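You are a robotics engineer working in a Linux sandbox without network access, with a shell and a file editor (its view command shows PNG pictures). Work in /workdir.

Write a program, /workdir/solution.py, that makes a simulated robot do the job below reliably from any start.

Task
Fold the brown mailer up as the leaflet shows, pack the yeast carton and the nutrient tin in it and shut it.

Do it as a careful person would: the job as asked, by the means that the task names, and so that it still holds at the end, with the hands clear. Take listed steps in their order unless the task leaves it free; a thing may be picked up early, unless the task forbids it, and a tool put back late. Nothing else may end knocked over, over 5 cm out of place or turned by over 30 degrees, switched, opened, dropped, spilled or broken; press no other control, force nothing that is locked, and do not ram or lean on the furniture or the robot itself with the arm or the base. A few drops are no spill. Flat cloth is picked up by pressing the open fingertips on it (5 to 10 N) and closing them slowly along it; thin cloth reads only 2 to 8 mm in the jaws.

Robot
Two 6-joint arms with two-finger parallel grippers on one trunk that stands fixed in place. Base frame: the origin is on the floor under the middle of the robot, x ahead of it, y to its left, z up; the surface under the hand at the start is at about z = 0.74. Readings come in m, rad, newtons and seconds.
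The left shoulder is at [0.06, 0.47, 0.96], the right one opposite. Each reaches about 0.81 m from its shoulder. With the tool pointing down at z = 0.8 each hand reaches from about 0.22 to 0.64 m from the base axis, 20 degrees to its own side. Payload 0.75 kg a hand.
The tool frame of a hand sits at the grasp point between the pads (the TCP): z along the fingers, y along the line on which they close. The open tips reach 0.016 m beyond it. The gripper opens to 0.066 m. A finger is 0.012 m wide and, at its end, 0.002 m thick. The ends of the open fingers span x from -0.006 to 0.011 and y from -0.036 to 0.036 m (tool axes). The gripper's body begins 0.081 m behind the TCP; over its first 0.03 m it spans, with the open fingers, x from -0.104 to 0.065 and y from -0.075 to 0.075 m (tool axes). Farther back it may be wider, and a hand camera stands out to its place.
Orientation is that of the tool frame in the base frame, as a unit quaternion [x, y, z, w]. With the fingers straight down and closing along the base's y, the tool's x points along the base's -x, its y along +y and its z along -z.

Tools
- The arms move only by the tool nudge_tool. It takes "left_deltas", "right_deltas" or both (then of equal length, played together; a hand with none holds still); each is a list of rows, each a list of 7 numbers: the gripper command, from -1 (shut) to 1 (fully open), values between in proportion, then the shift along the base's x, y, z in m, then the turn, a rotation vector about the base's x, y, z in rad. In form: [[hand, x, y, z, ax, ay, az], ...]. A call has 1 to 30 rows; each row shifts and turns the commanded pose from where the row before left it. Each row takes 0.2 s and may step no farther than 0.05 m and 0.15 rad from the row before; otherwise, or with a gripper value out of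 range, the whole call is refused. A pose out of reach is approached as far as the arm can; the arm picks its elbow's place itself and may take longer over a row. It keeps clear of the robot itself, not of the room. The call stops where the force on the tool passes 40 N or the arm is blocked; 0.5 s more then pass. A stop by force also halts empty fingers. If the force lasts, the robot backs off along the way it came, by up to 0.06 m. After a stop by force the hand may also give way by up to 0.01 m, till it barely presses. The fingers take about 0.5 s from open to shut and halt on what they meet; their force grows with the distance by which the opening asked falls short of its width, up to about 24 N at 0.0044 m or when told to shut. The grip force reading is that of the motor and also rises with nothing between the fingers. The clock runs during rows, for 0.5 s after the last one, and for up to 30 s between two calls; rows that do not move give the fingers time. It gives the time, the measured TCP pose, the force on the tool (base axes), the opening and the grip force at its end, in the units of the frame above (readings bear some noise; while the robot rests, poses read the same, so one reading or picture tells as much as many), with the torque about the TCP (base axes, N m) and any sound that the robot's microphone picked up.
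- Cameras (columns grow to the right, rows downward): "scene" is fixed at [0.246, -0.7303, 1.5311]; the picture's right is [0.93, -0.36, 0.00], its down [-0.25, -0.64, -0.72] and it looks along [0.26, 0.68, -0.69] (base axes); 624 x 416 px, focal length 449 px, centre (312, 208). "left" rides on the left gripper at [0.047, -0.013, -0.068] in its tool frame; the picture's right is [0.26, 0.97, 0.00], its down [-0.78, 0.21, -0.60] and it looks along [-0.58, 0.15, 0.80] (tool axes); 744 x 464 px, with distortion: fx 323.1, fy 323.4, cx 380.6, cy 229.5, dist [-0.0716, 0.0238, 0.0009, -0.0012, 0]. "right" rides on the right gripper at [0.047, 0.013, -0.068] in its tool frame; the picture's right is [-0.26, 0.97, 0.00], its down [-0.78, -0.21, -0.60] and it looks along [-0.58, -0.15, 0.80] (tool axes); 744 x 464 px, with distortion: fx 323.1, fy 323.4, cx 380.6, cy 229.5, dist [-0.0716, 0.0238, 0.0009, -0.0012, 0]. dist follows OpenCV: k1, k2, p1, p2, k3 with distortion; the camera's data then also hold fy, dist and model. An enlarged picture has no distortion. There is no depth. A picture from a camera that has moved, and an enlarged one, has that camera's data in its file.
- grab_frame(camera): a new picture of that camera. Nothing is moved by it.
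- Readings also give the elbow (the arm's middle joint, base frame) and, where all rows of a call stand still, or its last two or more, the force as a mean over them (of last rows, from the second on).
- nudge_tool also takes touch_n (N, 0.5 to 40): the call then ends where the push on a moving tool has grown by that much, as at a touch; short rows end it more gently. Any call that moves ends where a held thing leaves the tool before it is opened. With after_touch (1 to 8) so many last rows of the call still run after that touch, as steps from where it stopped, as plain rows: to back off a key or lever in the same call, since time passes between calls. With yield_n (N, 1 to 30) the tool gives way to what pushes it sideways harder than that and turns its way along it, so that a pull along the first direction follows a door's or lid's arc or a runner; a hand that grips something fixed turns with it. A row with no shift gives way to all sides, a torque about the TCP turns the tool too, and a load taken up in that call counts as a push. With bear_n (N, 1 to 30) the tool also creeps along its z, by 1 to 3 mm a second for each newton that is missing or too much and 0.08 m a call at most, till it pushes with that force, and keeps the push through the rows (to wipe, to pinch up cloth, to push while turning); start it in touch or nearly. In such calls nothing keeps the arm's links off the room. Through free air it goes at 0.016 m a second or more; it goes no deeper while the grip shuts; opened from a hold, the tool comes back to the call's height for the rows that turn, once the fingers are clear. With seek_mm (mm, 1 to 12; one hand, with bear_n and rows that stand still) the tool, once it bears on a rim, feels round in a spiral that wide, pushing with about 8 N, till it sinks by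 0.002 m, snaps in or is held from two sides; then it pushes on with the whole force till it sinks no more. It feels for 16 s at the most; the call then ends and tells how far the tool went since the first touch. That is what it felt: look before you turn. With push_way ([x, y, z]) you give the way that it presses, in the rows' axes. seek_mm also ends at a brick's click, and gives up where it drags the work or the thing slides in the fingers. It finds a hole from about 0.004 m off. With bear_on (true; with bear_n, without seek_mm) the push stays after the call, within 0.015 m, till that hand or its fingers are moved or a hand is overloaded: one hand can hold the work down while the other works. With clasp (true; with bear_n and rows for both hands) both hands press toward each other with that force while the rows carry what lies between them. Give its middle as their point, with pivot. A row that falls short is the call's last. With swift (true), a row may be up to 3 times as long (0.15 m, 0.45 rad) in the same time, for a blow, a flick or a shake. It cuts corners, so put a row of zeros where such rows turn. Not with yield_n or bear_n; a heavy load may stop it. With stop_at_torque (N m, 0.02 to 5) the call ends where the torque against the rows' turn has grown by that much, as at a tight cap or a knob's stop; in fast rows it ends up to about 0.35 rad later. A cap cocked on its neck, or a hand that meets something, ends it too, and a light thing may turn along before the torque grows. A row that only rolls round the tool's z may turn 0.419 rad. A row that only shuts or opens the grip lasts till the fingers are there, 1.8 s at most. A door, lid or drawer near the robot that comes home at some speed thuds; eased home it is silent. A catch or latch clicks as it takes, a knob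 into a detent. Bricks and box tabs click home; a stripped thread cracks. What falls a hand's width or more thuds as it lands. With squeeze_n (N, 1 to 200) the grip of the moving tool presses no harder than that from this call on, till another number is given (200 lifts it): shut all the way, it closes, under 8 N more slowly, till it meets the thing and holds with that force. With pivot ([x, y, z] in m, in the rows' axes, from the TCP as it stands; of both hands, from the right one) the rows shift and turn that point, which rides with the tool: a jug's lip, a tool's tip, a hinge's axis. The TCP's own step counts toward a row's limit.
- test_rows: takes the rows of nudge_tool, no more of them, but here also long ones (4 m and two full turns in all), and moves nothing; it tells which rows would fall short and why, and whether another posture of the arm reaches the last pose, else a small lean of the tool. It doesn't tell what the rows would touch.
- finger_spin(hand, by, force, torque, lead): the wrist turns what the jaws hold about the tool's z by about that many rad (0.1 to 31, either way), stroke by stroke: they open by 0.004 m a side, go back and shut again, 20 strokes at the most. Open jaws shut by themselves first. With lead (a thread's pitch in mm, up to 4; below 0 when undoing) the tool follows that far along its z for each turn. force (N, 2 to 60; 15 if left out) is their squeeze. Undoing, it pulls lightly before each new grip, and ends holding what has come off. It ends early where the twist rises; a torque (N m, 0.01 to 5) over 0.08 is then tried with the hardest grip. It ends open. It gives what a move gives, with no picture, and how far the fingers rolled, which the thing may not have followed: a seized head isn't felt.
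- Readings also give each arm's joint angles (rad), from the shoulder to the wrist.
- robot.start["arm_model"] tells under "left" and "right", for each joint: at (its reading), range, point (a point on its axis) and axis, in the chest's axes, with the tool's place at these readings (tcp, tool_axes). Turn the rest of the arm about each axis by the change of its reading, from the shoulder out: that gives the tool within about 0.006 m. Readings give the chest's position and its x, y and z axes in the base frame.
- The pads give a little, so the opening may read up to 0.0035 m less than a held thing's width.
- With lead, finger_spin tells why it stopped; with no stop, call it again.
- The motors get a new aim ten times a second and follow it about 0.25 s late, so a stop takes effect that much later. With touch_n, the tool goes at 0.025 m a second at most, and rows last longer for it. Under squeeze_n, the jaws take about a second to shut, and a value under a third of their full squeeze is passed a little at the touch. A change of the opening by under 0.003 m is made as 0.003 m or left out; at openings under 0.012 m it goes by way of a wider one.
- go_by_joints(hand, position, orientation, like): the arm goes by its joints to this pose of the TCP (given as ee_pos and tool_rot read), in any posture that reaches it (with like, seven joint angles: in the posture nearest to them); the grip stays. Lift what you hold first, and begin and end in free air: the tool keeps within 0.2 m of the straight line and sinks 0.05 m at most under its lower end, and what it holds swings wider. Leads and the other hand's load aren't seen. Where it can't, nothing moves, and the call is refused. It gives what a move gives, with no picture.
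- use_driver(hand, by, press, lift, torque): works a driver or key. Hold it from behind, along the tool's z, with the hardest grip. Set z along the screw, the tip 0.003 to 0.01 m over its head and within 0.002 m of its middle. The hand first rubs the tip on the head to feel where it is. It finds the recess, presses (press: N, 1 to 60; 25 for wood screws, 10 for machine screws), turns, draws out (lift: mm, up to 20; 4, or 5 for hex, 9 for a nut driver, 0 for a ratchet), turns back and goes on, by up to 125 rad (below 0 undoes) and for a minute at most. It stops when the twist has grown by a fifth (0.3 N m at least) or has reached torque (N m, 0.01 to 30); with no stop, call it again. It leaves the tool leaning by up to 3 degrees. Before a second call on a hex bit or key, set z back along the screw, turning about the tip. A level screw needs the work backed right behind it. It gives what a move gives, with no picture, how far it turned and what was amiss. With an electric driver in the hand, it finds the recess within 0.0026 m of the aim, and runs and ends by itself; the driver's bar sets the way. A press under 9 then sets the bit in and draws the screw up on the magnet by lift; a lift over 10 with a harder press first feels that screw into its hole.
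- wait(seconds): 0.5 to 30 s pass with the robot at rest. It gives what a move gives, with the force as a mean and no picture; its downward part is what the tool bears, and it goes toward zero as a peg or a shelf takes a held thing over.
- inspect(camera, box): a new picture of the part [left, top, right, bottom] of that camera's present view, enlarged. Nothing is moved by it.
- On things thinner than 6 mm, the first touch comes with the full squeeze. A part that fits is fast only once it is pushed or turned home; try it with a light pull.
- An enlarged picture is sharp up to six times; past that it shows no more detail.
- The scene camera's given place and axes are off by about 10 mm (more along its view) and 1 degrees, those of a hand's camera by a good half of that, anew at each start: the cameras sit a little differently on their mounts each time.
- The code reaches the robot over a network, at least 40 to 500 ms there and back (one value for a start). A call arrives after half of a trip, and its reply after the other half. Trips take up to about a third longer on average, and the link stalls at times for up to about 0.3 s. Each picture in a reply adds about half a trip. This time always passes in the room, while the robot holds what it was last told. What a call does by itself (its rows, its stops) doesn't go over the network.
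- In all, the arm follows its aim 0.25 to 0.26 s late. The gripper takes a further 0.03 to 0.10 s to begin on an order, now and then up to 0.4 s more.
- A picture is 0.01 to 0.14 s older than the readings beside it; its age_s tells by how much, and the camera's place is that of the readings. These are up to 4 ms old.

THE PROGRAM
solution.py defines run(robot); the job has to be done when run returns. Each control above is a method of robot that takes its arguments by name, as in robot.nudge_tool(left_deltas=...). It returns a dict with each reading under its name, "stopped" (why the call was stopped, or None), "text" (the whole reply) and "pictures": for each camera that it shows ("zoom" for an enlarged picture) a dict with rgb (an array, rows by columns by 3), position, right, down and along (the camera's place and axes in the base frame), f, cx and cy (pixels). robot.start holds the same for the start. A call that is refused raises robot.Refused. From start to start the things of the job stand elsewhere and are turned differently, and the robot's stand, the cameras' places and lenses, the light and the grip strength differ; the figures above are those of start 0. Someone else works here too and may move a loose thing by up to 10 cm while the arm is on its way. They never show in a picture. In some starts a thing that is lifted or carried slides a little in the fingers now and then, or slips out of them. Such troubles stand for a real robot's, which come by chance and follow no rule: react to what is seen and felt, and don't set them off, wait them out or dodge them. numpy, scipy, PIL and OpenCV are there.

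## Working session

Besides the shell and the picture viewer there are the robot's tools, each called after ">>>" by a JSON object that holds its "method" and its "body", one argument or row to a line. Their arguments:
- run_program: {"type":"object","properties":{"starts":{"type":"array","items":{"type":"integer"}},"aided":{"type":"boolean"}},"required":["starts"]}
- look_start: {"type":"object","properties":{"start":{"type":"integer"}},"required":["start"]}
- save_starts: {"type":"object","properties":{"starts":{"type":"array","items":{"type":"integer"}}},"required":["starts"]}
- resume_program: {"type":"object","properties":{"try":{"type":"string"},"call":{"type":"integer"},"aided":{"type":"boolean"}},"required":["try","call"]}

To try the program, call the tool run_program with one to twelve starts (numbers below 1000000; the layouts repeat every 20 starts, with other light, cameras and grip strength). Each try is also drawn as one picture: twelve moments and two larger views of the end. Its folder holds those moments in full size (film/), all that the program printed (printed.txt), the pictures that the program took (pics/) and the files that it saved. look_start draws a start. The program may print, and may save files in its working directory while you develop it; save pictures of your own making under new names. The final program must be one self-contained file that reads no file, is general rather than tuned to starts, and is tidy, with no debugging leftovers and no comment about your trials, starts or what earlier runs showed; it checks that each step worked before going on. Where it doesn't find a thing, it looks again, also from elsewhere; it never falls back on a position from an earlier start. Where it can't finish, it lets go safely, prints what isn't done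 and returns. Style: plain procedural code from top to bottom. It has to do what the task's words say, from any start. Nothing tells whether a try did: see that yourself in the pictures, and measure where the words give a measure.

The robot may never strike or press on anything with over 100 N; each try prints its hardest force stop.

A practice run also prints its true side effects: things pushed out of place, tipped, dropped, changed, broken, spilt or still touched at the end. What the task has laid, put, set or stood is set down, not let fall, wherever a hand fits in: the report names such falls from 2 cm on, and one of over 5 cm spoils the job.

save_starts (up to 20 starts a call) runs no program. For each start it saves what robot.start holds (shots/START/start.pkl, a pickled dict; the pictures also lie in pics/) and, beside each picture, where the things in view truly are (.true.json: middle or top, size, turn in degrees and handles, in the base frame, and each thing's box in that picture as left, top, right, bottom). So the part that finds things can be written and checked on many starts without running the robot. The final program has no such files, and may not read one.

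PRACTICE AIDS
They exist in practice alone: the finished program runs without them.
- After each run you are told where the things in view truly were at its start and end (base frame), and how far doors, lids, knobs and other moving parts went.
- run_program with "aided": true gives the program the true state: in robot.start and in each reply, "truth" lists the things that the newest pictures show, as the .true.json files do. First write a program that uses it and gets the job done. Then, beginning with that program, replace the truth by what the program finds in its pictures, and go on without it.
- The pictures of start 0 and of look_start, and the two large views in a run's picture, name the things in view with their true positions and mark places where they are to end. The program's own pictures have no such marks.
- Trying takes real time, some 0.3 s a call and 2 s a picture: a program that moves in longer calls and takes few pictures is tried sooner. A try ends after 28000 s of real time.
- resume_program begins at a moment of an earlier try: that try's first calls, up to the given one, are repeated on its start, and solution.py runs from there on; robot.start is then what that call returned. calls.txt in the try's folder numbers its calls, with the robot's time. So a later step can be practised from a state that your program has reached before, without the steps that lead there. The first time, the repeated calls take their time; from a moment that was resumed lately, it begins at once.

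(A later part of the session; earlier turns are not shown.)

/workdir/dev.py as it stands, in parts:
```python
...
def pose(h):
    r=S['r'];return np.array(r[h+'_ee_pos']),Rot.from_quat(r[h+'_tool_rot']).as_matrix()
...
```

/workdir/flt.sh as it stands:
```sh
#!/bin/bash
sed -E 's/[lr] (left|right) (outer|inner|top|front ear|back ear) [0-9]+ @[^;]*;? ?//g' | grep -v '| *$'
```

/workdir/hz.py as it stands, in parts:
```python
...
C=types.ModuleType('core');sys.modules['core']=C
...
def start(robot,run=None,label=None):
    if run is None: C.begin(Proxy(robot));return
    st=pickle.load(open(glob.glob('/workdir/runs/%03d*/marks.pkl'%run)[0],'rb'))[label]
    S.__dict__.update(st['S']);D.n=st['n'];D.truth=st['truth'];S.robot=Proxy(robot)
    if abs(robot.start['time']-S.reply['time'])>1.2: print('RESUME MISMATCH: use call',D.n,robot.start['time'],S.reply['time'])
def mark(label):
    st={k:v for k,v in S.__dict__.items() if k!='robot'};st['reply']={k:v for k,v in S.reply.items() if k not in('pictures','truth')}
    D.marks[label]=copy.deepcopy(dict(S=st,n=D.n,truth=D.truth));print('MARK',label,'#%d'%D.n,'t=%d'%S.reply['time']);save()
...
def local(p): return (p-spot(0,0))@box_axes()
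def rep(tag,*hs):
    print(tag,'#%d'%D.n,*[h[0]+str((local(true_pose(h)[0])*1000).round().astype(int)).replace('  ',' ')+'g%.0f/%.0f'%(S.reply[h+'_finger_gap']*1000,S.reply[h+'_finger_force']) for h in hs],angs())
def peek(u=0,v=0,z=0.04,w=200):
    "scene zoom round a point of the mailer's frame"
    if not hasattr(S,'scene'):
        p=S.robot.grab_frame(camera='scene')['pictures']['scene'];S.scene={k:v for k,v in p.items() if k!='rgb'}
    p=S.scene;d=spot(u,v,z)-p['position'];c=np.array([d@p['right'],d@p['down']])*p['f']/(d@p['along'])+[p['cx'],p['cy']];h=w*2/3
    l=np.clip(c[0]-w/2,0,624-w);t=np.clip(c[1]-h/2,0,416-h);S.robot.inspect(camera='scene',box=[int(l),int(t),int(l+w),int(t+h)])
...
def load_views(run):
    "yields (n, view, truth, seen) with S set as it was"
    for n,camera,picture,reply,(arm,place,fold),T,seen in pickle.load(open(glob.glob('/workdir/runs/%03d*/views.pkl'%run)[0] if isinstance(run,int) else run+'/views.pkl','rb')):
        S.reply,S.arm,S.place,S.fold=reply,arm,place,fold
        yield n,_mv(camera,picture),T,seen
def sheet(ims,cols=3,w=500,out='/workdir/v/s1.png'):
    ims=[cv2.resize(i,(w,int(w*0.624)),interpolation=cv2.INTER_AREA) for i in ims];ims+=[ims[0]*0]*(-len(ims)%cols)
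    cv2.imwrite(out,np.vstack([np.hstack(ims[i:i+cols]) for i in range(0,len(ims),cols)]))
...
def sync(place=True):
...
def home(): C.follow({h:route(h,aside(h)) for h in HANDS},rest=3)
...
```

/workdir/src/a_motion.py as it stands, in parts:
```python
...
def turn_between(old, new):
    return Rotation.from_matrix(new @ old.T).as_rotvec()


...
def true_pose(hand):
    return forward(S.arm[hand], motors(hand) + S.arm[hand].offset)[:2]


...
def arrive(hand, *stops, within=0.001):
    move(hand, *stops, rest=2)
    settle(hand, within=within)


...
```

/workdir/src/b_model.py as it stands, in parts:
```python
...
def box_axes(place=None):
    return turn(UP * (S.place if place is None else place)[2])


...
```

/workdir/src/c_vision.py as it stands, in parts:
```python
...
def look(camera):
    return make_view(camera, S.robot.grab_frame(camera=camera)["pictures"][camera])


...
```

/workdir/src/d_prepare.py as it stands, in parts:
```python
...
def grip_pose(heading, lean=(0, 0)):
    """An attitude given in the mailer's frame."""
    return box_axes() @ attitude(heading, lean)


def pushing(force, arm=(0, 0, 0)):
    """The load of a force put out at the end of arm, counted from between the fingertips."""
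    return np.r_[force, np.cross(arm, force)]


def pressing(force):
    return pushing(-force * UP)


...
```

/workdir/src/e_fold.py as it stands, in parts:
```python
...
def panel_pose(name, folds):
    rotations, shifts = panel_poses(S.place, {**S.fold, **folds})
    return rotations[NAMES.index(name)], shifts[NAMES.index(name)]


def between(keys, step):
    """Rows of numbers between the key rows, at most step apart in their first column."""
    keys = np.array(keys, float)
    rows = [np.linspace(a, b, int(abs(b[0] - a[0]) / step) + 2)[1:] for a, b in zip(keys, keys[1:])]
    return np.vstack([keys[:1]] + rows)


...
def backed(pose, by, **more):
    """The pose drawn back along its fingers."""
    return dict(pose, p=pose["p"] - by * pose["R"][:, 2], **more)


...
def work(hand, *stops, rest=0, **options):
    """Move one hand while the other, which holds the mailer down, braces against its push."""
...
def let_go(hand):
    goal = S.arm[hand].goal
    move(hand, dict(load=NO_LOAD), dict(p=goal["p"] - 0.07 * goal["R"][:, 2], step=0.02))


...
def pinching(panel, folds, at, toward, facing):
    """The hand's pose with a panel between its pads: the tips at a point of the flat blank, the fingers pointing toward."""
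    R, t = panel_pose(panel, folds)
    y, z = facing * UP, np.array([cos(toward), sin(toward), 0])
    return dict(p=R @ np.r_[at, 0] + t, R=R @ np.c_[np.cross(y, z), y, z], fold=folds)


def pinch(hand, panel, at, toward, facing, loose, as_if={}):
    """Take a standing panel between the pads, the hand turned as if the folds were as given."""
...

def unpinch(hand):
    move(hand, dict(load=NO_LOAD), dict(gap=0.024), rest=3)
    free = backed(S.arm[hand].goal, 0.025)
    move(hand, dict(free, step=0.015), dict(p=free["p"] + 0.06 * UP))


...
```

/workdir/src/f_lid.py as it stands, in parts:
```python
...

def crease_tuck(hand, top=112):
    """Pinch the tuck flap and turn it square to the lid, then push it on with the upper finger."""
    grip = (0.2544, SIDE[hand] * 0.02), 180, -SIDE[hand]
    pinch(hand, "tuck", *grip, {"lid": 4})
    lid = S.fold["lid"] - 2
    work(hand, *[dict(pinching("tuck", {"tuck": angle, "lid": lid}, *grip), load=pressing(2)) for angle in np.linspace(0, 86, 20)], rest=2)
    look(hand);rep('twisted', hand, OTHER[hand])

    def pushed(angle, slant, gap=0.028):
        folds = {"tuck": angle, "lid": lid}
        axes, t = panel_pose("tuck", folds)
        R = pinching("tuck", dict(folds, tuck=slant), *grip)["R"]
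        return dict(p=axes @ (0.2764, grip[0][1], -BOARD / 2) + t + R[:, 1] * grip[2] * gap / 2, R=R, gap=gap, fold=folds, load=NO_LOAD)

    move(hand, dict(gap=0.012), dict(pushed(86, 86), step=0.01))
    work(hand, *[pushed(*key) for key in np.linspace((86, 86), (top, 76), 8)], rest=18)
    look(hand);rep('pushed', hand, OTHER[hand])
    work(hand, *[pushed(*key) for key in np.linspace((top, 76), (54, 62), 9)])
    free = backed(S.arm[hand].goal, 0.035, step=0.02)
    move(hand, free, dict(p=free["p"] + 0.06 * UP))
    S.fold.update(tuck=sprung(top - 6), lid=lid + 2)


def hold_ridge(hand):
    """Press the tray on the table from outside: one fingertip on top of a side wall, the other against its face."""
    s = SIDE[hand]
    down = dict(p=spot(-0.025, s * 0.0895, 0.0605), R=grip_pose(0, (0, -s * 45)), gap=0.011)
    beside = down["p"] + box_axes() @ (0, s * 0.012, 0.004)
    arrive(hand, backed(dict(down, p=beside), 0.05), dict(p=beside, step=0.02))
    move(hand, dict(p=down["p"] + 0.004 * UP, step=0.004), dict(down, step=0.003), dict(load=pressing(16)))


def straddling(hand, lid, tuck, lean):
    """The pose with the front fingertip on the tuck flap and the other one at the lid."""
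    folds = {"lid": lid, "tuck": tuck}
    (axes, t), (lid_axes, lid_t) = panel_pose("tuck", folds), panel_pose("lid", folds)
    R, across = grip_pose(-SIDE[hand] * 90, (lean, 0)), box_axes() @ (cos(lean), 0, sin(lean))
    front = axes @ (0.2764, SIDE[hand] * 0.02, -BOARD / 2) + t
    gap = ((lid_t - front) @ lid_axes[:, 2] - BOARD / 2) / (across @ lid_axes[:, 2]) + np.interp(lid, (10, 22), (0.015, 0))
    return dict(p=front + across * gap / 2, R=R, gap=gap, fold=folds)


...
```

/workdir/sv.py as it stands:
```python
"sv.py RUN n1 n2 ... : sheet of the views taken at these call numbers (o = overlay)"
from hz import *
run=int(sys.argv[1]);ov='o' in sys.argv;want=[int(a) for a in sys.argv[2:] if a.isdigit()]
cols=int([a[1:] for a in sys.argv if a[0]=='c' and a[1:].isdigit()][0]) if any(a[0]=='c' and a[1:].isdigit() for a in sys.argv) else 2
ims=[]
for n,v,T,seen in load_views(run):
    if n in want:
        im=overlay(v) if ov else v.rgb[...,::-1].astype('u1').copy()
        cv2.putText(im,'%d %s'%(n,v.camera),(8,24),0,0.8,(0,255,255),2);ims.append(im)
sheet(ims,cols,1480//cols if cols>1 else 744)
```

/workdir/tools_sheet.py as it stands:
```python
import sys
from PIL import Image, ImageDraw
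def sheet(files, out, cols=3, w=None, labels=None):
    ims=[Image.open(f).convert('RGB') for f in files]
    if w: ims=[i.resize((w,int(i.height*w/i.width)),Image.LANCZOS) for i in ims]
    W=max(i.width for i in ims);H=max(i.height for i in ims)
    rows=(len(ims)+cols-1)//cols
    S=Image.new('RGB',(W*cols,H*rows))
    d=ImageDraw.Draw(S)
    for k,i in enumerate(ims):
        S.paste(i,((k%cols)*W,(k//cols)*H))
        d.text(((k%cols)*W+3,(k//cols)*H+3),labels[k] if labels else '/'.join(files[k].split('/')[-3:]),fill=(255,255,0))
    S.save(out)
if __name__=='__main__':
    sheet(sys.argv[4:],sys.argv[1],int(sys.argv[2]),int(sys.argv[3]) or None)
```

View /workdir/v/s1.png

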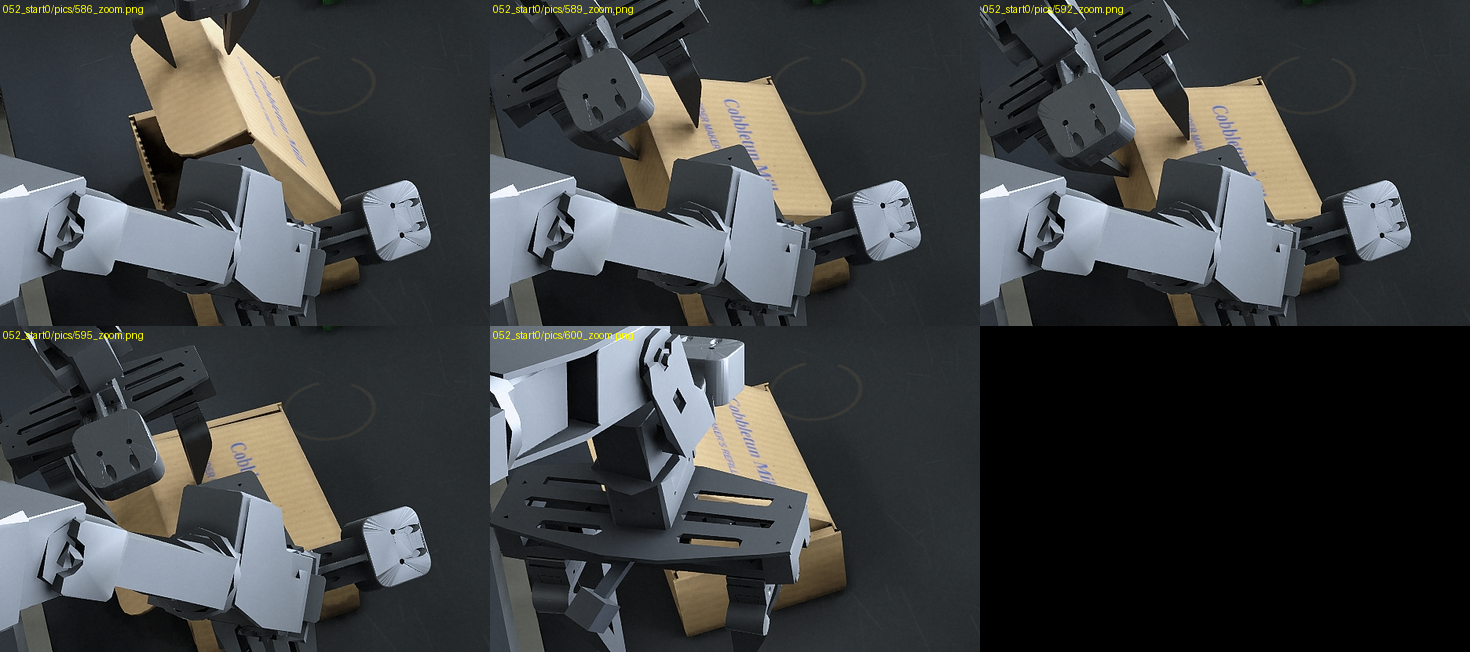

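```bash
cd /workdir && python3 - <<'E'
s=open('src/f_lid.py').read()
a=s.index("def crease_tuck");b=s.index("def hold_ridge")
s=s[:a]+'''def crease_tuck(hand):
    """Pinch the tuck flap and turn it square to the lid."""
    grip = (0.2544, SIDE[hand] * 0.02), 180, -SIDE[hand]
    pinch(hand, "tuck", *grip, {"lid": 4})
    lid = S.fold["lid"]
    work(hand, *[dict(pinching("tuck", {"tuck": angle, "lid": lid - 0.03 * angle}, *grip), load=pressing(2)) for angle in np.linspace(0, 88, 20)], rest=15)
    look(hand);rep('twisted', hand, OTHER[hand])
    work(hand, *[pinching("tuck", {"tuck": angle}, *grip) for angle in np.linspace(88, 42, 8)])
    unpinch(hand, 0.05)
    S.fold.update(tuck=42, lid=lid)


'''+s[b:]
a=s.index("def straddling")
s=s[:a]+'''def straddling(hand, lid, tuck, lean, force):
    """The pose with the front fingertip on the tuck flap, pushing toward the lid's crease, and the other one at the lid."""
    folds = {"lid": lid, "tuck": tuck}
    (axes, t), (lid_axes, lid_t) = panel_pose("tuck", folds), panel_pose("lid", folds)
    R, across = grip_pose(-SIDE[hand] * 90, (lean, 0)), box_axes() @ (cos(lean), 0, sin(lean))
    front = axes @ (0.2814, SIDE[hand] * 0.02, -BOARD / 2) + t
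    strut = lid_axes @ (0.1228, SIDE[hand] * 0.02, 0) + lid_t - front
    gap = ((lid_t - front) @ lid_axes[:, 2] - BOARD / 2) / (across @ lid_axes[:, 2]) + np.interp(lid, (10, 24), (0.012, 0.002))
    return dict(p=front + across * gap / 2, R=R, gap=gap, fold=folds, load=pushing(force * strut / np.linalg.norm(strut), -across * gap / 2))


def shut_lid(hand):
    """One fingertip folds the tuck flap and leads it inside the front wall, the other pushes the lid down after it."""
    def on_lid(lid, lean, gap, force=0):
        axes, t = panel_pose("lid", {"lid": lid})
        p = axes @ (0.205, SIDE[hand] * 0.02, -BOARD / 2) + t - box_axes() @ (cos(lean), 0, sin(lean)) * gap / 2
        return dict(p=p, R=grip_pose(-SIDE[hand] * 90, (lean, 0)), gap=gap, load=pressing(force), fold={"lid": lid, "tuck": 90 + (90 - lid) * 0.4})

    lid, tuck = S.fold["lid"], S.fold["tuck"]
    first = straddling(hand, lid, tuck - 6, 10, 0)
    arrive(hand, backed(first, 0.045), backed(first, 0.004), within=0.0015)
    for keys in ([(0, lid, tuck - 6, 10, 0), (3, lid, tuck + 10, 8, 3), (12, lid + 2, 80, 4, 5), (20, max(lid + 4, 22), 100, 0, 5)], [(20, max(lid + 4, 22), 100, 0, 5), (30, 44, 112, 6, 5), (38, 58, 118, 18, 5)], [(38, 58, 118, 18, 5), (44, 68, 114, 22, 4)]):
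        work(hand, *[straddling(hand, *key[1:]) for key in between(keys, 1)], rest=1)
        look(hand);peek(0, 0, 0.06, 160);rep('lid', hand)
    work(hand, dict(on_lid(70, 18, 0.064, 1), step=0.005), *[on_lid(angle, 12, OPEN, 2) for angle in np.linspace(74, 91, 7)], on_lid(91, 12, OPEN, 6), rest=15)
    look(hand);peek(0, 0, 0.06, 160);rep('shut', hand)
    let_go(hand)
'''
open('src/f_lid.py','w').write(s)
s=open('src/e_fold.py').read()
s=s.replace("def unpinch(hand):","def unpinch(hand, back=0.025):").replace("free = backed(S.arm[hand].goal, 0.025)","free = backed(S.arm[hand].goal, back)")
open('src/e_fold.py','w').write(s)
E
cat > solution.py <<'E'
import sys,re; sys.path.insert(0,'/workdir')
from hz import *
W={'lid':4}
@guarded
def run(robot):
    start(robot,52,'held')
    if robot: C.glance=lambda *a,**k:sync(1)
    crease_tuck('left');sync(1);mark('tuck')
    shut_lid('left');let_go('right');home();sync(0);peek(0,0,0.04,160);mark('shut')
E
python3 chk.py | ./flt.sh
```

```text
crease_tuck left | l tuck 1 @69 5
shut_lid left | l AIR tuck 0 @[ 43  20 219]; l tuck 4 @7 36; l lid 9 @24 101
```

>>> {"method": "resume_program", "body": {
  "try": "052_start0",
  "call": 489,
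  "aided": true
}}

```text
start 0: the program ran to its end; ended at 989 s after 38 calls; force stops 0; side effects: none; picture: runs/053_start0/film.png
truly, at the start (base frame, m): brown mailer middle [0.336, 0.055, 0.741], turned -100.0 degrees; yeast carton middle [0.536, 0.36, 0.749], turned -179.0 degrees; brown mailer inside top [0.34, 0.054, 0.743], turned -100.0 degrees; nutrient tin middle [0.466, -0.263, 0.749], turned 156.0 degrees; brown mailer left outer wall middle [0.357, 0.177, 0.741], turned to 0.0 degrees (shut 90.0, open 0.0); brown mailer left front ear middle [0.267, 0.186, 0.741], turned to -0.0 degrees (shut 90.0, open 0.0); brown mailer left wall top middle [0.363, 0.21, 0.741], turned to 0.0 degrees (shut 90.0, open 0.0); brown mailer left inner wall middle [0.369, 0.243, 0.741], turned to 0.0 degrees (shut 90.0, open 0.0); brown mailer front wall middle [0.245, 0.071, 0.741], turned to 0.0 degrees (shut 90.0, open 0.0); brown mailer left back ear middle [0.445, 0.155, 0.741], turned to 0.0 degrees (shut 90.0, open 0.0); brown mailer right outer wall middle [0.314, -0.067, 0.741], turned to 0.0 degrees (shut 90.0, open 0.0); brown mailer right front ear middle [0.226, -0.045, 0.741], turned to -0.0 degrees (shut 90.0, open 0.0); brown mailer right wall top middle [0.309, -0.101, 0.741], turned to 0.0 degrees (shut 90.0, open 0.0); brown mailer right inner wall middle [0.303, -0.134, 0.741], turned to 0.0 degrees (shut 90.0, open 0.0); brown mailer back wall middle [0.427, 0.039, 0.741], turned to -0.0 degrees (shut 90.0, open 0.0); brown mailer right back ear middle [0.405, -0.076, 0.741], turned to 0.0 degrees (shut 90.0, open 0.0)
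truly, at the end (base frame, m): brown mailer middle [0.349, 0.076, 0.741], turned -87.0 degrees; yeast carton middle [0.536, 0.36, 0.749], turned -179.0 degrees; nutrient tin middle [0.466, -0.263, 0.749], turned 156.0 degrees; brown mailer left lid wing middle [0.342, 0.158, 0.82], turned to 91.1 degrees (shut 90.0, open 0.0); brown mailer left wall top middle [0.344, 0.166, 0.803], turned to 89.3 degrees (shut 90.0, open 0.0); brown mailer left outer wall middle [0.344, 0.17, 0.772], turned to 89.6 degrees (shut 90.0, open 0.0); brown mailer left inner wall middle [0.344, 0.163, 0.773], turned to 90.0 degrees (shut 90.0, open 0.0); brown mailer right lid wing middle [0.35, -0.006, 0.82], turned to 88.8 degrees (shut 90.0, open 0.0); brown mailer right wall top middle [0.353, -0.014, 0.803], turned to 87.1 degrees (shut 90.0, open 0.0); brown mailer tuck flap middle [0.287, 0.073, 0.865], turned to 55.0 degrees (shut 90.0, open 0.0); brown mailer right outer wall middle [0.353, -0.017, 0.772], turned to 89.6 degrees (shut 90.0, open 0.0); brown mailer right inner wall middle [0.353, -0.01, 0.773], turned to 92.3 degrees (shut 90.0, open 0.0); brown mailer lid middle [0.361, 0.077, 0.838], turned to 52.5 degrees (shut 90.0, open 0.0); brown mailer front wall middle [0.288, 0.073, 0.772], turned to 90.7 degrees (shut 90.0, open 0.0); brown mailer back wall middle [0.41, 0.079, 0.772], turned to 91.2 degrees (shut 90.0, open 0.0); mailer leaflet middle [0.655, -0.309, 0.873], turned -82.0 degrees
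truly, parts that move: brown mailer left outer wall turns from 90 (shut) to 0 (open) degrees: 0 at the start, 0 to 89.6 on the way, 89.6 at the end; brown mailer left front ear turns from 90 (shut) to 0 (open) degrees: -0 at the start, -0 to 89.5 on the way, 89.5 at the end; brown mailer left wall top turns from 90 (shut) to 0 (open) degrees: 0 at the start, 0 to 89.4 on the way, 89.3 at the end; brown mailer left inner wall turns from 90 (shut) to 0 (open) degrees: 0 at the start, 0 to 90 on the way, 90 at the end; brown mailer front wall turns from 90 (shut) to 0 (open) degrees: 0 at the start, 0 to 91.3 on the way, 90.7 at the end; brown mailer left back ear turns from 90 (shut) to 0 (open) degrees: 0 at the start, 0 to 89.6 on the way, 89.6 at the end; brown mailer right outer wall turns from 90 (shut) to 0 (open) degrees: 0 at the start, 0 to 90.4 on the way, 89.6 at the end; brown mailer right front ear turns from 90 (shut) to 0 (open) degrees: -0 at the start, -0 to 90 on the way, 89.5 at the end
sync #494 B=89 F=90 Lid=6 lbe=90 lfe=90 liw=90 llw=91 low=90 lwt=89 rbe=90 rfe=90 riw=97 rlw=89 row=90 rwt=82 @351,75,2 unseen ['lfe', 'lbe', 'low', 'rbe']
twisted #503 l[ 43 20 183]g4/4 r[-24 -89 58]g14/6 B=88 F=90 Lid=7 Tk=79 llw=91 lwt=89 rbe=90 rfe=90 riw=97 rlw=89 row=90 rwt=82 @352,75,2
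sync #507 B=89 F=90 Lid=8 Tk=42 lbe=90 lfe=90 liw=90 llw=91 low=90 lwt=89 rbe=90 rfe=90 riw=97 rlw=89 row=90 rwt=82 @352,75,1 unseen ['lfe', 'lbe', 'low', 'lwt']
MARK tuck #507 t=954
lid #513 l[ 11 21 153]g47/1 B=90 F=90 Lid=25 Tk=99 liw=90 llw=91 lwt=89 rfe=90 riw=93 rlw=89 row=90 rwt=86 @352,75,1
lid #516 l[-14 21 103]g48/2 F=90 Lid=48 Tk=120 lfe=90 liw=90 llw=91 lwt=89 rfe=90 riw=93 rlw=89 row=90 rwt=86 @351,75,1
lid #519 l[-18 20 85]g54/3 F=90 Lid=59 Tk=118 liw=90 llw=91 low=90 lwt=89 rfe=90 riw=93 rlw=89 row=90 rwt=86 @351,75,1
shut #522 l[-53 20 59]g65/1 F=91 Lid=87 Tk=47 liw=90 llw=91 low=90 lwt=89 rfe=90 riw=93 rlw=89 row=90 rwt=86 @349,76,3
sync #526 B=91 F=91 Lid=52 Tk=55 lbe=90 lfe=90 liw=90 llw=91 low=90 lwt=89 rbe=90 rfe=90 riw=92 rlw=89 row=90 rwt=87 @349,76,3 unseen ['F', 'B', 'lfe', 'rbe']
MARK shut #527 t=988
```

```bash
cd /workdir && cat > lg.py <<'E'
"lg.py RUN a b [l|r]"
from hz import *
run,a,b=map(int,sys.argv[1:4]);hs=[h for h in HANDS if len(sys.argv)<5 or h[0] in sys.argv[4]]
d=sorted(glob.glob('runs/%03d*'%run))[0] if len(sys.argv)<6 else glob.glob('runs/%03d_start%s'%(run,sys.argv[5]))[0]
ms=list(pickle.load(open(d+'/marks.pkl','rb')).values());st=([m for m in ms if m['n']>=a] or ms[-1:])[0];S.__dict__.update(st['S'])
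for n,A,r in pickle.load(open(d+'/log.pkl','rb')):
    if a<=n<=b:
        S.reply=r
        for h in hs:
            g=A[h]['goal'];p,R=true_pose(h)
            print(n,h[0],(local(g['p'])*1000).round().astype(int),'g%.0f'%(g['gap']*1000),'err',(p-g['p'])@box_axes()*1000,np.degrees(turn_between(g['R'],R)@box_axes()),'L',g['load'][:3].round().astype(int),'F',np.round(r[h+'_force']).astype(int),'g%.0f/%.0f'%(r[h+'_finger_gap']*1000,r[h+'_finger_force']))
E
python3 lg.py 53 508 521 l
```

```text
508 l [ 38  20 218] g35 err [0.5 1.  1.7] [-0.2  0.2 -0.5] L [0 0 0] F [ 2 -3  6] g36/0
509 l [ 38  20 218] g35 err [-0.3  0.2  0.3] [ 0.3 -0.6 -0.1] L [0 0 0] F [ 2 -2  6] g36/0
510 l [  8  20 155] g46 err [ 2.7  1.4 -1.8] [ 0.1 -0.3  0.2] L [ 3  0 -4] F [ 1 -2  9] g47/1
514 l [-20  20  96] g49 err [5.6 0.8 6.7] [-0.5 -0.4  0.4] L [ 5  0 -1] F [ 5 -9  4] g48/2
517 l [-23  20  80] g56 err [ 4.7 -0.3  5.1] [-0.5 -0.5  0.4] L [4 0 0] F [ 0 -1 11] g54/3
520 l [-52  20  57] g66 err [-0.6  0.5  2.1] [ 0.1 -0.2  0.6] L [ 0  0 -6] F [ 0  1 15] g65/1
```

```bash
cd /workdir && python3 - <<'E'
s=open('src/f_lid.py').read()
a=s.index("def straddling")
s=s[:a]+'''def straddling(hand, lid, tuck, lean, force):
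    """The pose with the front fingertip on the tuck flap, pushing toward the lid's crease, and the other one at the lid."""
    folds = {"lid": lid, "tuck": tuck}
    (axes, t), (lid_axes, lid_t) = panel_pose("tuck", folds), panel_pose("lid", folds)
    R, across = grip_pose(-SIDE[hand] * 90, (lean, 0)), box_axes() @ (cos(lean), 0, sin(lean))
    front = axes @ (np.interp(lid, (30, 66), (0.2814, 0.2774)), SIDE[hand] * 0.02, -BOARD / 2) + t
    strut = lid_axes @ (0.1228, SIDE[hand] * 0.02, 0) + lid_t - front
    gap = ((lid_t - front) @ lid_axes[:, 2] - BOARD / 2) / (across @ lid_axes[:, 2]) + np.interp(lid, (10, 24), (0.012, 0.001))
    load = pushing(force * strut / np.linalg.norm(strut), -across * gap / 2) + pushing(np.interp(lid, (20, 30), (0, 1.5)) * lid_axes[:, 2], across * gap / 2)
    return dict(p=front + across * gap / 2, R=R, gap=gap, fold=folds, load=load)


def shut_lid(hand):
    """One fingertip folds the tuck flap and leads it inside the front wall, the other pushes the lid down after it."""
    def on_lid(lid, lean, gap, force=0):
        axes, t = panel_pose("lid", {"lid": lid})
        p = axes @ (0.205, SIDE[hand] * 0.02, -BOARD / 2) + t - box_axes() @ (cos(lean), 0, sin(lean)) * gap / 2
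        return dict(p=p, R=grip_pose(-SIDE[hand] * 90, (lean, 0)), gap=gap, load=pressing(force), fold={"lid": lid, "tuck": 90 + (90 - lid) * 0.4})

    lid, tuck = S.fold["lid"], S.fold["tuck"]
    first = straddling(hand, lid, tuck - 6, 10, 0)
    arrive(hand, backed(first, 0.045), backed(first, 0.004), within=0.0015)
    keys = np.array([(0, lid, tuck - 6, 10, 0), (3, lid, tuck + 10, 8, 3), (12, lid + 2, 80, 4, 4), (20, max(lid + 4, 22), 100, 0, 4),
                     (30, 44, 110, 6, 3), (35, 54, 114, 14, 3), (39, 62, 115, 19, 3), (43, 69, 113, 22, 3), (44, 70, 112, 22, 3)])
    trail = np.zeros(3)
    for leg in (keys[:5], keys[4:6], keys[5:7], keys[6:8], keys[7:]):
        poses = [straddling(hand, *key[1:]) for key in between(leg, 1)[1:]]
        work(hand, *[dict(pose, p=pose["p"] + trail) for pose in poses], rest=1)
        trail = np.clip(trail + 0.7 * (poses[-1]["p"] - true_pose(hand)[0]), -0.01, 0.01)
        look(hand);rep('lid', hand);print(trail*1000)
    peek(0, 0, 0.06, 160)
    work(hand, dict(on_lid(73, 20, 0.064, 2), step=0.005), *[on_lid(angle, 12, OPEN, 3) for angle in np.linspace(77, 91, 6)], on_lid(91, 12, OPEN, 6), rest=15)
    look(hand);peek(0, 0, 0.06, 160);rep('shut', hand)
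    let_go(hand)
'''
open('src/f_lid.py','w').write(s)
E
cat > solution.py <<'E'
import sys,re; sys.path.insert(0,'/workdir')
from hz import *
W={'lid':4}
@guarded
def run(robot):
    start(robot,53,'tuck')
    shut_lid('left');let_go('right');home();sync(0);peek(0,0,0.04,160);mark('shut')
    robot and robot.wait(seconds=20);sync(0)
E
sed -i 's/    C.angs=lambda:.*/&;C.true_pose=lambda h:(S.arm[h].goal["p"],S.arm[h].goal["R"])/' chk.py; python3 chk.py | ./flt.sh
```

```text
shut_lid left | l AIR tuck 0 @[ 37  20 218]; l tuck 5 @8 40; l lid 8 @24 101
```

>>> {"method": "resume_program", "body": {
  "try": "053_start0",
  "call": 507,
  "aided": true
}}

```text
start 0: the program ran to its end; ended at 1012 s after 25 calls; force stops 0; side effects: none; picture: runs/054_start0/film.png
truly, at the start (base frame, m): brown mailer middle [0.336, 0.055, 0.741], turned -100.0 degrees; yeast carton middle [0.536, 0.36, 0.749], turned -179.0 degrees; brown mailer inside top [0.34, 0.054, 0.743], turned -100.0 degrees; nutrient tin middle [0.466, -0.263, 0.749], turned 156.0 degrees; brown mailer left outer wall middle [0.357, 0.177, 0.741], turned to 0.0 degrees (shut 90.0, open 0.0); brown mailer left front ear middle [0.267, 0.186, 0.741], turned to -0.0 degrees (shut 90.0, open 0.0); brown mailer left wall top middle [0.363, 0.21, 0.741], turned to 0.0 degrees (shut 90.0, open 0.0); brown mailer left inner wall middle [0.369, 0.243, 0.741], turned to 0.0 degrees (shut 90.0, open 0.0); brown mailer front wall middle [0.245, 0.071, 0.741], turned to 0.0 degrees (shut 90.0, open 0.0); brown mailer left back ear middle [0.445, 0.155, 0.741], turned to 0.0 degrees (shut 90.0, open 0.0); brown mailer right outer wall middle [0.314, -0.067, 0.741], turned to 0.0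 degrees (shut 90.0, open 0.0); brown mailer right front ear middle [0.226, -0.045, 0.741], turned to -0.0 degrees (shut 90.0, open 0.0); brown mailer right wall top middle [0.309, -0.101, 0.741], turned to 0.0 degrees (shut 90.0, open 0.0); brown mailer right inner wall middle [0.303, -0.134, 0.741], turned to 0.0 degrees (shut 90.0, open 0.0); brown mailer back wall middle [0.427, 0.039, 0.741], turned to -0.0 degrees (shut 90.0, open 0.0); brown mailer right back ear middle [0.405, -0.076, 0.741], turned to 0.0 degrees (shut 90.0, open 0.0)
truly, at the end (base frame, m): brown mailer middle [0.352, 0.073, 0.741], turned -90.0 degrees; yeast carton middle [0.536, 0.36, 0.749], turned -179.0 degrees; nutrient tin middle [0.466, -0.263, 0.749], turned 156.0 degrees; brown mailer left wall top middle [0.352, 0.164, 0.803], turned to 89.3 degrees (shut 90.0, open 0.0); brown mailer left outer wall middle [0.352, 0.167, 0.772], turned to 89.5 degrees (shut 90.0, open 0.0); brown mailer left lid wing middle [0.352, 0.155, 0.778], turned to 91.1 degrees (shut 90.0, open 0.0); brown mailer left inner wall middle [0.352, 0.16, 0.773], turned to 90.0 degrees (shut 90.0, open 0.0); brown mailer right wall top middle [0.353, -0.017, 0.803], turned to 88.4 degrees (shut 90.0, open 0.0); brown mailer right outer wall middle [0.353, -0.02, 0.772], turned to 89.5 degrees (shut 90.0, open 0.0); brown mailer right lid wing middle [0.353, -0.009, 0.778], turned to 89.0 degrees (shut 90.0, open 0.0); brown mailer right inner wall middle [0.353, -0.013, 0.773], turned to 91.0 degrees (shut 90.0, open 0.0); brown mailer lid middle [0.353, 0.073, 0.8], turned to 91.0 degrees (shut 90.0, open 0.0); brown mailer front wall middle [0.291, 0.073, 0.772], turned to 89.2 degrees (shut 90.0, open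 0.0); brown mailer tuck flap middle [0.294, 0.073, 0.771], turned to 88.6 degrees (shut 90.0, open 0.0); brown mailer back wall middle [0.413, 0.074, 0.772], turned to 91.2 degrees (shut 90.0, open 0.0); mailer leaflet middle [0.655, -0.309, 0.873], turned -82.0 degrees
truly, parts that move: brown mailer left outer wall turns from 90 (shut) to 0 (open) degrees: 0 at the start, 0 to 89.6 on the way, 89.5 at the end; brown mailer left front ear turns from 90 (shut) to 0 (open) degrees: -0 at the start, -0 to -0 on the way, -0 at the end; brown mailer left wall top turns from 90 (shut) to 0 (open) degrees: 0 at the start, 0 to 89.4 on the way, 89.3 at the end; brown mailer left inner wall turns from 90 (shut) to 0 (open) degrees: 0 at the start, 0 to 90 on the way, 90 at the end; brown mailer front wall turns from 90 (shut) to 0 (open) degrees: 0 at the start, 0 to 89.7 on the way, 89.2 at the end; brown mailer left back ear turns from 90 (shut) to 0 (open) degrees: 0 at the start, 0 to 89.6 on the way, 89.6 at the end; brown mailer right outer wall turns from 90 (shut) to 0 (open) degrees: 0 at the start, 0 to 90.4 on the way, 89.5 at the end; brown mailer right front ear turns from 90 (shut) to 0 (open) degrees: -0 at the start, -0 to 90 on the way, 89.5 at the end
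lid #512 l[-16 21 118]g48/2 F=90 Lid=47 Tk=105 liw=90 llw=91 low=90 lwt=89 rfe=90 riw=94 rlw=89 row=90 rwt=86 @352,75,1
[ 1.4 -0.6  0.8]
lid #514 l[-21 21 104]g48/2 B=91 F=90 Lid=56 Tk=110 liw=90 llw=91 lwt=89 rfe=90 riw=94 rlw=89 row=90 rwt=86 @352,75,1
[ 1.7 -1.   1.2]
lid #516 l[-24 21 93]g48/1 F=90 Lid=63 Tk=110 liw=90 llw=91 low=90 lwt=89 rfe=90 riw=94 rlw=89 row=90 rwt=86 @352,75,1
[ 1.8 -1.4  0.8]
lid #518 l[-25 20 81]g51/1 F=90 Lid=69 Tk=108 liw=90 llw=91 low=90 lwt=89 rfe=90 riw=93 rlw=89 row=90 rwt=87 @353,74,0
[ 1.  -1.2  1. ]
lid #520 l[-26 20 79]g51/1 F=90 Lid=70 Tk=106 liw=90 llw=91 low=90 lwt=89 rfe=90 riw=93 rlw=89 row=90 rwt=87 @353,74,0
[ 0.9 -0.9  1.2]
shut #525 l[-54 22 53]g66/0 F=89 Lid=91 Tk=89 lbe=90 liw=90 llw=91 low=90 lwt=89 rfe=90 riw=92 row=90 rwt=89 @353,74,1
sync #529 B=91 F=89 Lid=91 Tk=89 lbe=90 lfe=90 liw=90 llw=91 low=90 lwt=89 rbe=90 rfe=90 riw=91 rlw=89 row=90 rwt=88 @352,73,0 unseen ['B', 'lfe', 'rbe', 'rlw']
MARK shut #530 t=990
sync #531 B=91 F=89 Lid=91 Tk=89 lbe=90 lfe=90 liw=90 llw=91 low=90 lwt=89 rbe=90 rfe=90 riw=91 rlw=89 row=90 rwt=88 @352,73,0 unseen ['B', 'Tk', 'lfe', 'rbe']
```

```bash
cd /workdir
python3 tools_sheet.py v/s1.png 3 490 $(ls runs/054_start0/pics/*zoom.png | tail -3)
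```

```text
(no output)
```

View /workdir/v/s1.png

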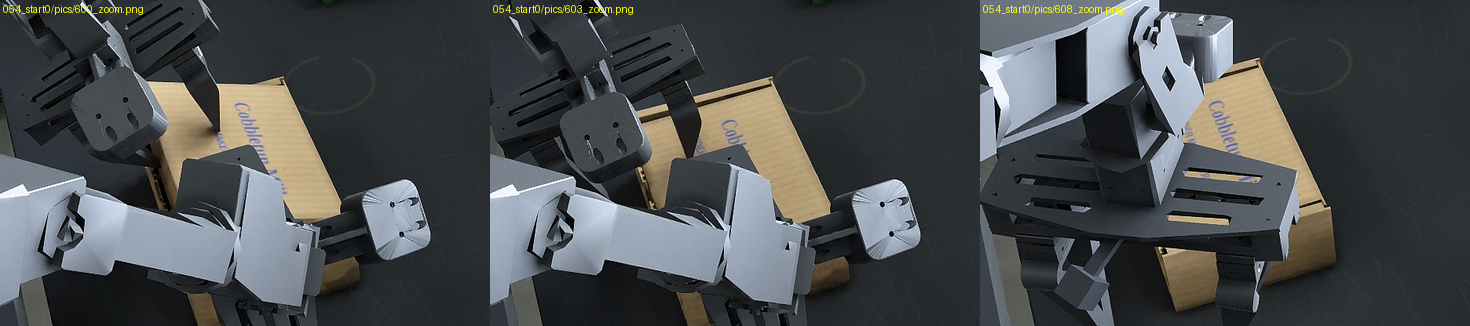

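```bash
cd /workdir && nproc && free -g | head -2 && for d in runs/04[5-9]* runs/05*; do echo $d $(stat -c %y $d/solution.py | cut -c12-19) $(stat -c %y $d/marks.pkl | cut -c12-19) $(stat -c %y $d/film.png | cut -c12-19) $(du -sm $d | cut -f1); done; df -h /workdir | tail -1; python3 - <<'E'
import json,glob
for i in range(20):
    t={x['name']:x for x in json.load(open('shots/%d/pics/000_scene.true.json'%i))['things']}
    for c in ('left','right'):
        for x in json.load(open('shots/%d/pics/000_%s.true.json'%(i,c)))['things']: t.setdefault(x['name'],x)
    f=lambda n:('%.3f %.3f %4.0f'%(t[n]['centre'][0],t[n]['centre'][1],t[n]['yaw']) if n in t else '-')
    print(i,'M',f('brown mailer'),'| C',f('yeast carton'),'| T',f('nutrient tin'),'| L',f('mailer leaflet'),t.get('yeast carton',{}).get('size'),t.get('nutrient tin',{}).get('size'),t['brown mailer']['size'],t['brown mailer']['foot_top_z'])
E
```

```text
2
               total        used        free      shared  buff/cache   available
Mem:               3           0           3           0           0           3
runs/045_start0 03:22:29 03:23:42 00:00:00 12
runs/046_start0 03:30:41 03:31:46 00:00:00 12
runs/047_start0 03:33:44 03:35:16 00:00:00 17
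runs/048_start0 03:37:42 03:41:44 00:00:00 17
runs/049_start0 04:11:01 04:15:52 00:00:00 28
runs/050_start0 04:20:15 04:22:46 00:00:00 19
runs/051_start0 04:37:23 04:40:13 00:00:00 16
runs/052_start0 04:43:22 04:45:18 00:00:00 16
runs/053_start0 04:47:52 04:50:00 00:00:00 14
runs/054_start0 04:52:31 04:54:40 00:00:00 15
/dev/vda        252G  2.4G   79G   3% /
0 M 0.336 0.055 -100 | C 0.536 0.360 -179 | T 0.466 -0.263  156 | L - [0.085, 0.05, 0.018] [0.052, 0.052, 0.019] [0.186, 0.123, 0.003] [0.74, 0.743]
1 M 0.279 -0.092 -114 | C 0.313 0.242   77 | T 0.228 -0.406   31 | L 0.579 -0.510  -83 [0.085, 0.05, 0.018] [0.052, 0.052, 0.019] [0.186, 0.123, 0.003] [0.74, 0.743]
2 M 0.333 -0.048  -52 | C 0.574 0.276 -111 | T 0.333 -0.323   21 | L - [0.085, 0.05, 0.018] [0.052, 0.052, 0.019] [0.186, 0.123, 0.003] [0.74, 0.743]
3 M 0.274 0.115 -101 | C 0.348 0.427  105 | T 0.296 -0.227 -146 | L - [0.085, 0.05, 0.018] [0.052, 0.052, 0.019] [0.186, 0.123, 0.003] [0.74, 0.743]
4 M 0.342 0.004  -65 | C 0.375 0.361  -29 | T 0.360 -0.313   98 | L - [0.085, 0.05, 0.018] [0.052, 0.052, 0.019] [0.186, 0.123, 0.003] [0.74, 0.743]
5 M 0.332 0.095  -88 | C 0.532 0.331  -99 | T 0.427 -0.234  111 | L - [0.085, 0.05, 0.018] [0.052, 0.052, 0.019] [0.186, 0.123, 0.003] [0.74, 0.743]
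6 M 0.327 -0.086  -90 | C 0.403 0.198   10 | T 0.498 -0.334  -38 | L - [0.085, 0.05, 0.018] [0.052, 0.052, 0.019] [0.186, 0.123, 0.003] [0.74, 0.743]
7 M 0.268 0.021  -63 | C 0.405 0.316  141 | T 0.317 -0.276    7 | L - [0.085, 0.05, 0.018] [0.052, 0.052, 0.019] [0.186, 0.123, 0.003] [0.74, 0.743]
8 M 0.305 -0.081  -76 | C 0.403 0.320 -151 | T 0.398 -0.376 -137 | L - [0.085, 0.05, 0.018] [0.052, 0.052, 0.019] [0.186, 0.123, 0.003] [0.74, 0.743]
9 M 0.287 0.046  -92 | C 0.367 0.333 -162 | T 0.390 -0.392   67 | L - [0.085, 0.05, 0.018] [0.052, 0.052, 0.019] [0.186, 0.123, 0.003] [0.74, 0.743]
10 M 0.269 0.001  -89 | C 0.428 0.313  -61 | T 0.350 -0.369 -141 | L 0.613 -0.349  -80 [0.085, 0.05, 0.018] [0.052, 0.052, 0.019] [0.186, 0.123, 0.003] [0.74, 0.743]
11 M 0.368 0.081  -47 | C 0.334 0.341  -50 | T 0.303 -0.418  170 | L - [0.085, 0.05, 0.018] [0.052, 0.052, 0.019] [0.186, 0.123, 0.003] [0.74, 0.743]
12 M 0.354 0.100  -75 | C 0.458 0.348  -28 | T 0.407 -0.218  122 | L - [0.085, 0.05, 0.018] [0.052, 0.052, 0.019] [0.186, 0.123, 0.003] [0.74, 0.743]
13 M 0.277 -0.053  -82 | C 0.363 0.313  116 | T 0.371 -0.415  -22 | L - [0.085, 0.05, 0.018] [0.052, 0.052, 0.019] [0.186, 0.123, 0.003] [0.74, 0.743]
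14 M 0.334 -0.014 -128 | C 0.358 0.333 -114 | T 0.465 -0.308  -55 | L - [0.085, 0.05, 0.018] [0.052, 0.052, 0.019] [0.186, 0.123, 0.003] [0.74, 0.743]
15 M 0.300 0.035  -92 | C 0.483 0.268  -31 | T 0.393 -0.273  162 | L - [0.085, 0.05, 0.018] [0.052, 0.052, 0.019] [0.186, 0.123, 0.003] [0.74, 0.743]
16 M 0.328 -0.085  -74 | C 0.287 0.336  -42 | T 0.215 -0.342 -116 | L - [0.085, 0.05, 0.018] [0.052, 0.052, 0.019] [0.186, 0.123, 0.003] [0.74, 0.743]
17 M 0.288 0.029  -72 | C 0.343 0.436   56 | T 0.469 -0.165  -50 | L - [0.085, 0.05, 0.018] [0.052, 0.052, 0.019] [0.186, 0.123, 0.003] [0.74, 0.743]
18 M 0.313 -0.033  -60 | C 0.396 0.275  107 | T 0.278 -0.319  -65 | L - [0.085, 0.05, 0.018] [0.052, 0.052, 0.019] [0.186, 0.123, 0.003] [0.74, 0.743]
19 M 0.284 -0.024  -83 | C 0.320 0.316 -159 | T 0.445 -0.204   13 | L - [0.085, 0.05, 0.018] [0.052, 0.052, 0.019] [0.186, 0.123, 0.003] [0.74, 0.743]
```

```bash
cd /workdir && for d in runs/017* runs/023* runs/038* runs/040*; do echo $d; ls -l --time-style=full-iso $d | awk '{print substr($7,1,8),$9}' | tr '\n' ';'; echo; tail -1 $d/calls.txt | cut -c1-100; done; head -50 runs/054_start0/calls.txt | cut -c1-90 | tail -8; for d in runs/04[7-9]* runs/05*; do echo $d $(stat -c %y $d/calls.txt $d/printed.txt | cut -c12-19); done
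```

```text
runs/017_start15
 ;00:00:00 calls.txt;21:43:18 data.pkl;21:43:24 film;00:00:00 film.png;21:47:47 fits.pkl;21:43:18 log.pkl;21:43:15 pics;21:41:22 printed.txt;21:41:22 solution.py;21:43:18 states.pkl;
100 134.7 s nudge_tool
runs/017_start9
 ;00:00:00 calls.txt;21:43:16 data.pkl;21:43:23 film;00:00:00 film.png;21:47:50 fits.pkl;21:43:16 log.pkl;21:43:13 pics;21:41:24 printed.txt;21:41:23 solution.py;21:43:16 states.pkl;
100 127.7 s nudge_tool
runs/023_start0
 ;00:00:00 calls.txt;22:20:05 film;00:00:00 film.png;22:19:54 log.pkl;22:19:54 marks.pkl;22:19:54 pics;22:19:54 printed.txt;22:17:52 solution.py;22:19:54 views.pkl;
70 112.6 s grab_frame
runs/038_start0
 ;00:00:00 calls.txt;01:28:17 film;00:00:00 film.png;01:28:04 log.pkl;01:28:04 marks.pkl;01:28:04 pics;01:28:04 printed.txt;01:25:06 solution.py;01:28:04 views.pkl;
224 417.1 s grab_frame
runs/040_start0
 ;00:00:00 calls.txt;02:00:29 film;00:00:00 film.png;02:00:18 log.pkl;02:00:18 marks.pkl;02:00:18 pics;02:00:18 printed.txt;01:55:50 solution.py;02:00:18 views.pkl;
303 555.7 s grab_frame
43 60.9 s grab_frame
44 61.2 s grab_frame
45 64.5 s nudge_tool
46 65.6 s nudge_tool
47 68.1 s nudge_tool
48 69.8 s nudge_tool
49 73.1 s nudge_tool
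50 73.3 s grab_frame
runs/047_start0 00:00:00 03:35:16
runs/048_start0 00:00:00 03:41:44
runs/049_start0 00:00:00 04:15:52
runs/050_start0 00:00:00 04:22:46
runs/051_start0 00:00:00 04:40:13
runs/052_start0 00:00:00 04:45:18
runs/053_start0 00:00:00 04:50:00
runs/054_start0 00:00:00 04:54:40
```

```bash
cd /workdir && python3 - <<'E'
from hz import *
import collections
for run in (40,43,47,48,49,50,53,54):
    print(run,[(n,c[0]) for n,c,*_ in pickle.load(open(glob.glob('runs/%03d*/views.pkl'%run)[0],'rb'))])
E
python3 sv.py 49 442 448 473 485 c2
```

```text
40 [(192, 'l'), (193, 'r'), (199, 'l'), (202, 'r'), (204, 'r'), (206, 'r'), (210, 'l'), (213, 'r'), (215, 'r'), (217, 'r'), (223, 'l'), (224, 'r'), (233, 'r'), (239, 'l'), (241, 'l'), (243, 'l'), (247, 'r'), (251, 'l'), (253, 'l'), (255, 'l'), (261, 'l'), (262, 'r'), (267, 'l'), (272, 'l'), (274, 'l'), (282, 'l'), (283, 'r'), (288, 'r'), (292, 'r'), (294, 'r'), (302, 'l'), (303, 'r')]
43 [(310, 'l'), (315, 'r'), (317, 'r'), (322, 'l'), (326, 'r'), (328, 'r'), (330, 'r'), (332, 'r'), (340, 'r'), (342, 'r'), (344, 'r'), (346, 'r'), (348, 'r'), (350, 'r'), (352, 'r'), (354, 'r'), (356, 'r'), (358, 'l'), (359, 'r')]
47 [(361, 'l'), (364, 'l'), (366, 'l'), (369, 'l'), (375, 'l'), (376, 'r'), (379, 'l'), (381, 'l'), (383, 'l')]
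48 [(389, 'l'), (395, 'r'), (405, 'r'), (410, 'l'), (412, 'l'), (421, 'r'), (425, 'r'), (435, 'r')]
49 [(441, 'l'), (442, 'r'), (448, 'r'), (455, 'r'), (458, 'r'), (472, 'l'), (476, 'l'), (479, 'l'), (484, 'l'), (488, 'l'), (495, 'l'), (499, 'l'), (502, 'l'), (505, 'l')]
50 [(475, 'l'), (478, 'l'), (488, 'l'), (495, 'l'), (499, 'l'), (502, 'l'), (505, 'l')]
53 [(503, 'l'), (511, 'l'), (515, 'l'), (518, 'l'), (521, 'l')]
54 [(512, 'l'), (514, 'l'), (516, 'l'), (518, 'l'), (520, 'l'), (524, 'l')]
```

```bash
cd /workdir && python3 - <<'E'
from hz import *
ims=[]
for run,ns in ((49,(442,448)),(48,(395,410))):
  for n,v,T,seen in load_views(run):
    if n in ns: ims.append(v.rgb[...,::-1].astype('u1').copy())
sheet(ims,2,744)
E
```

```text
(no output)
```

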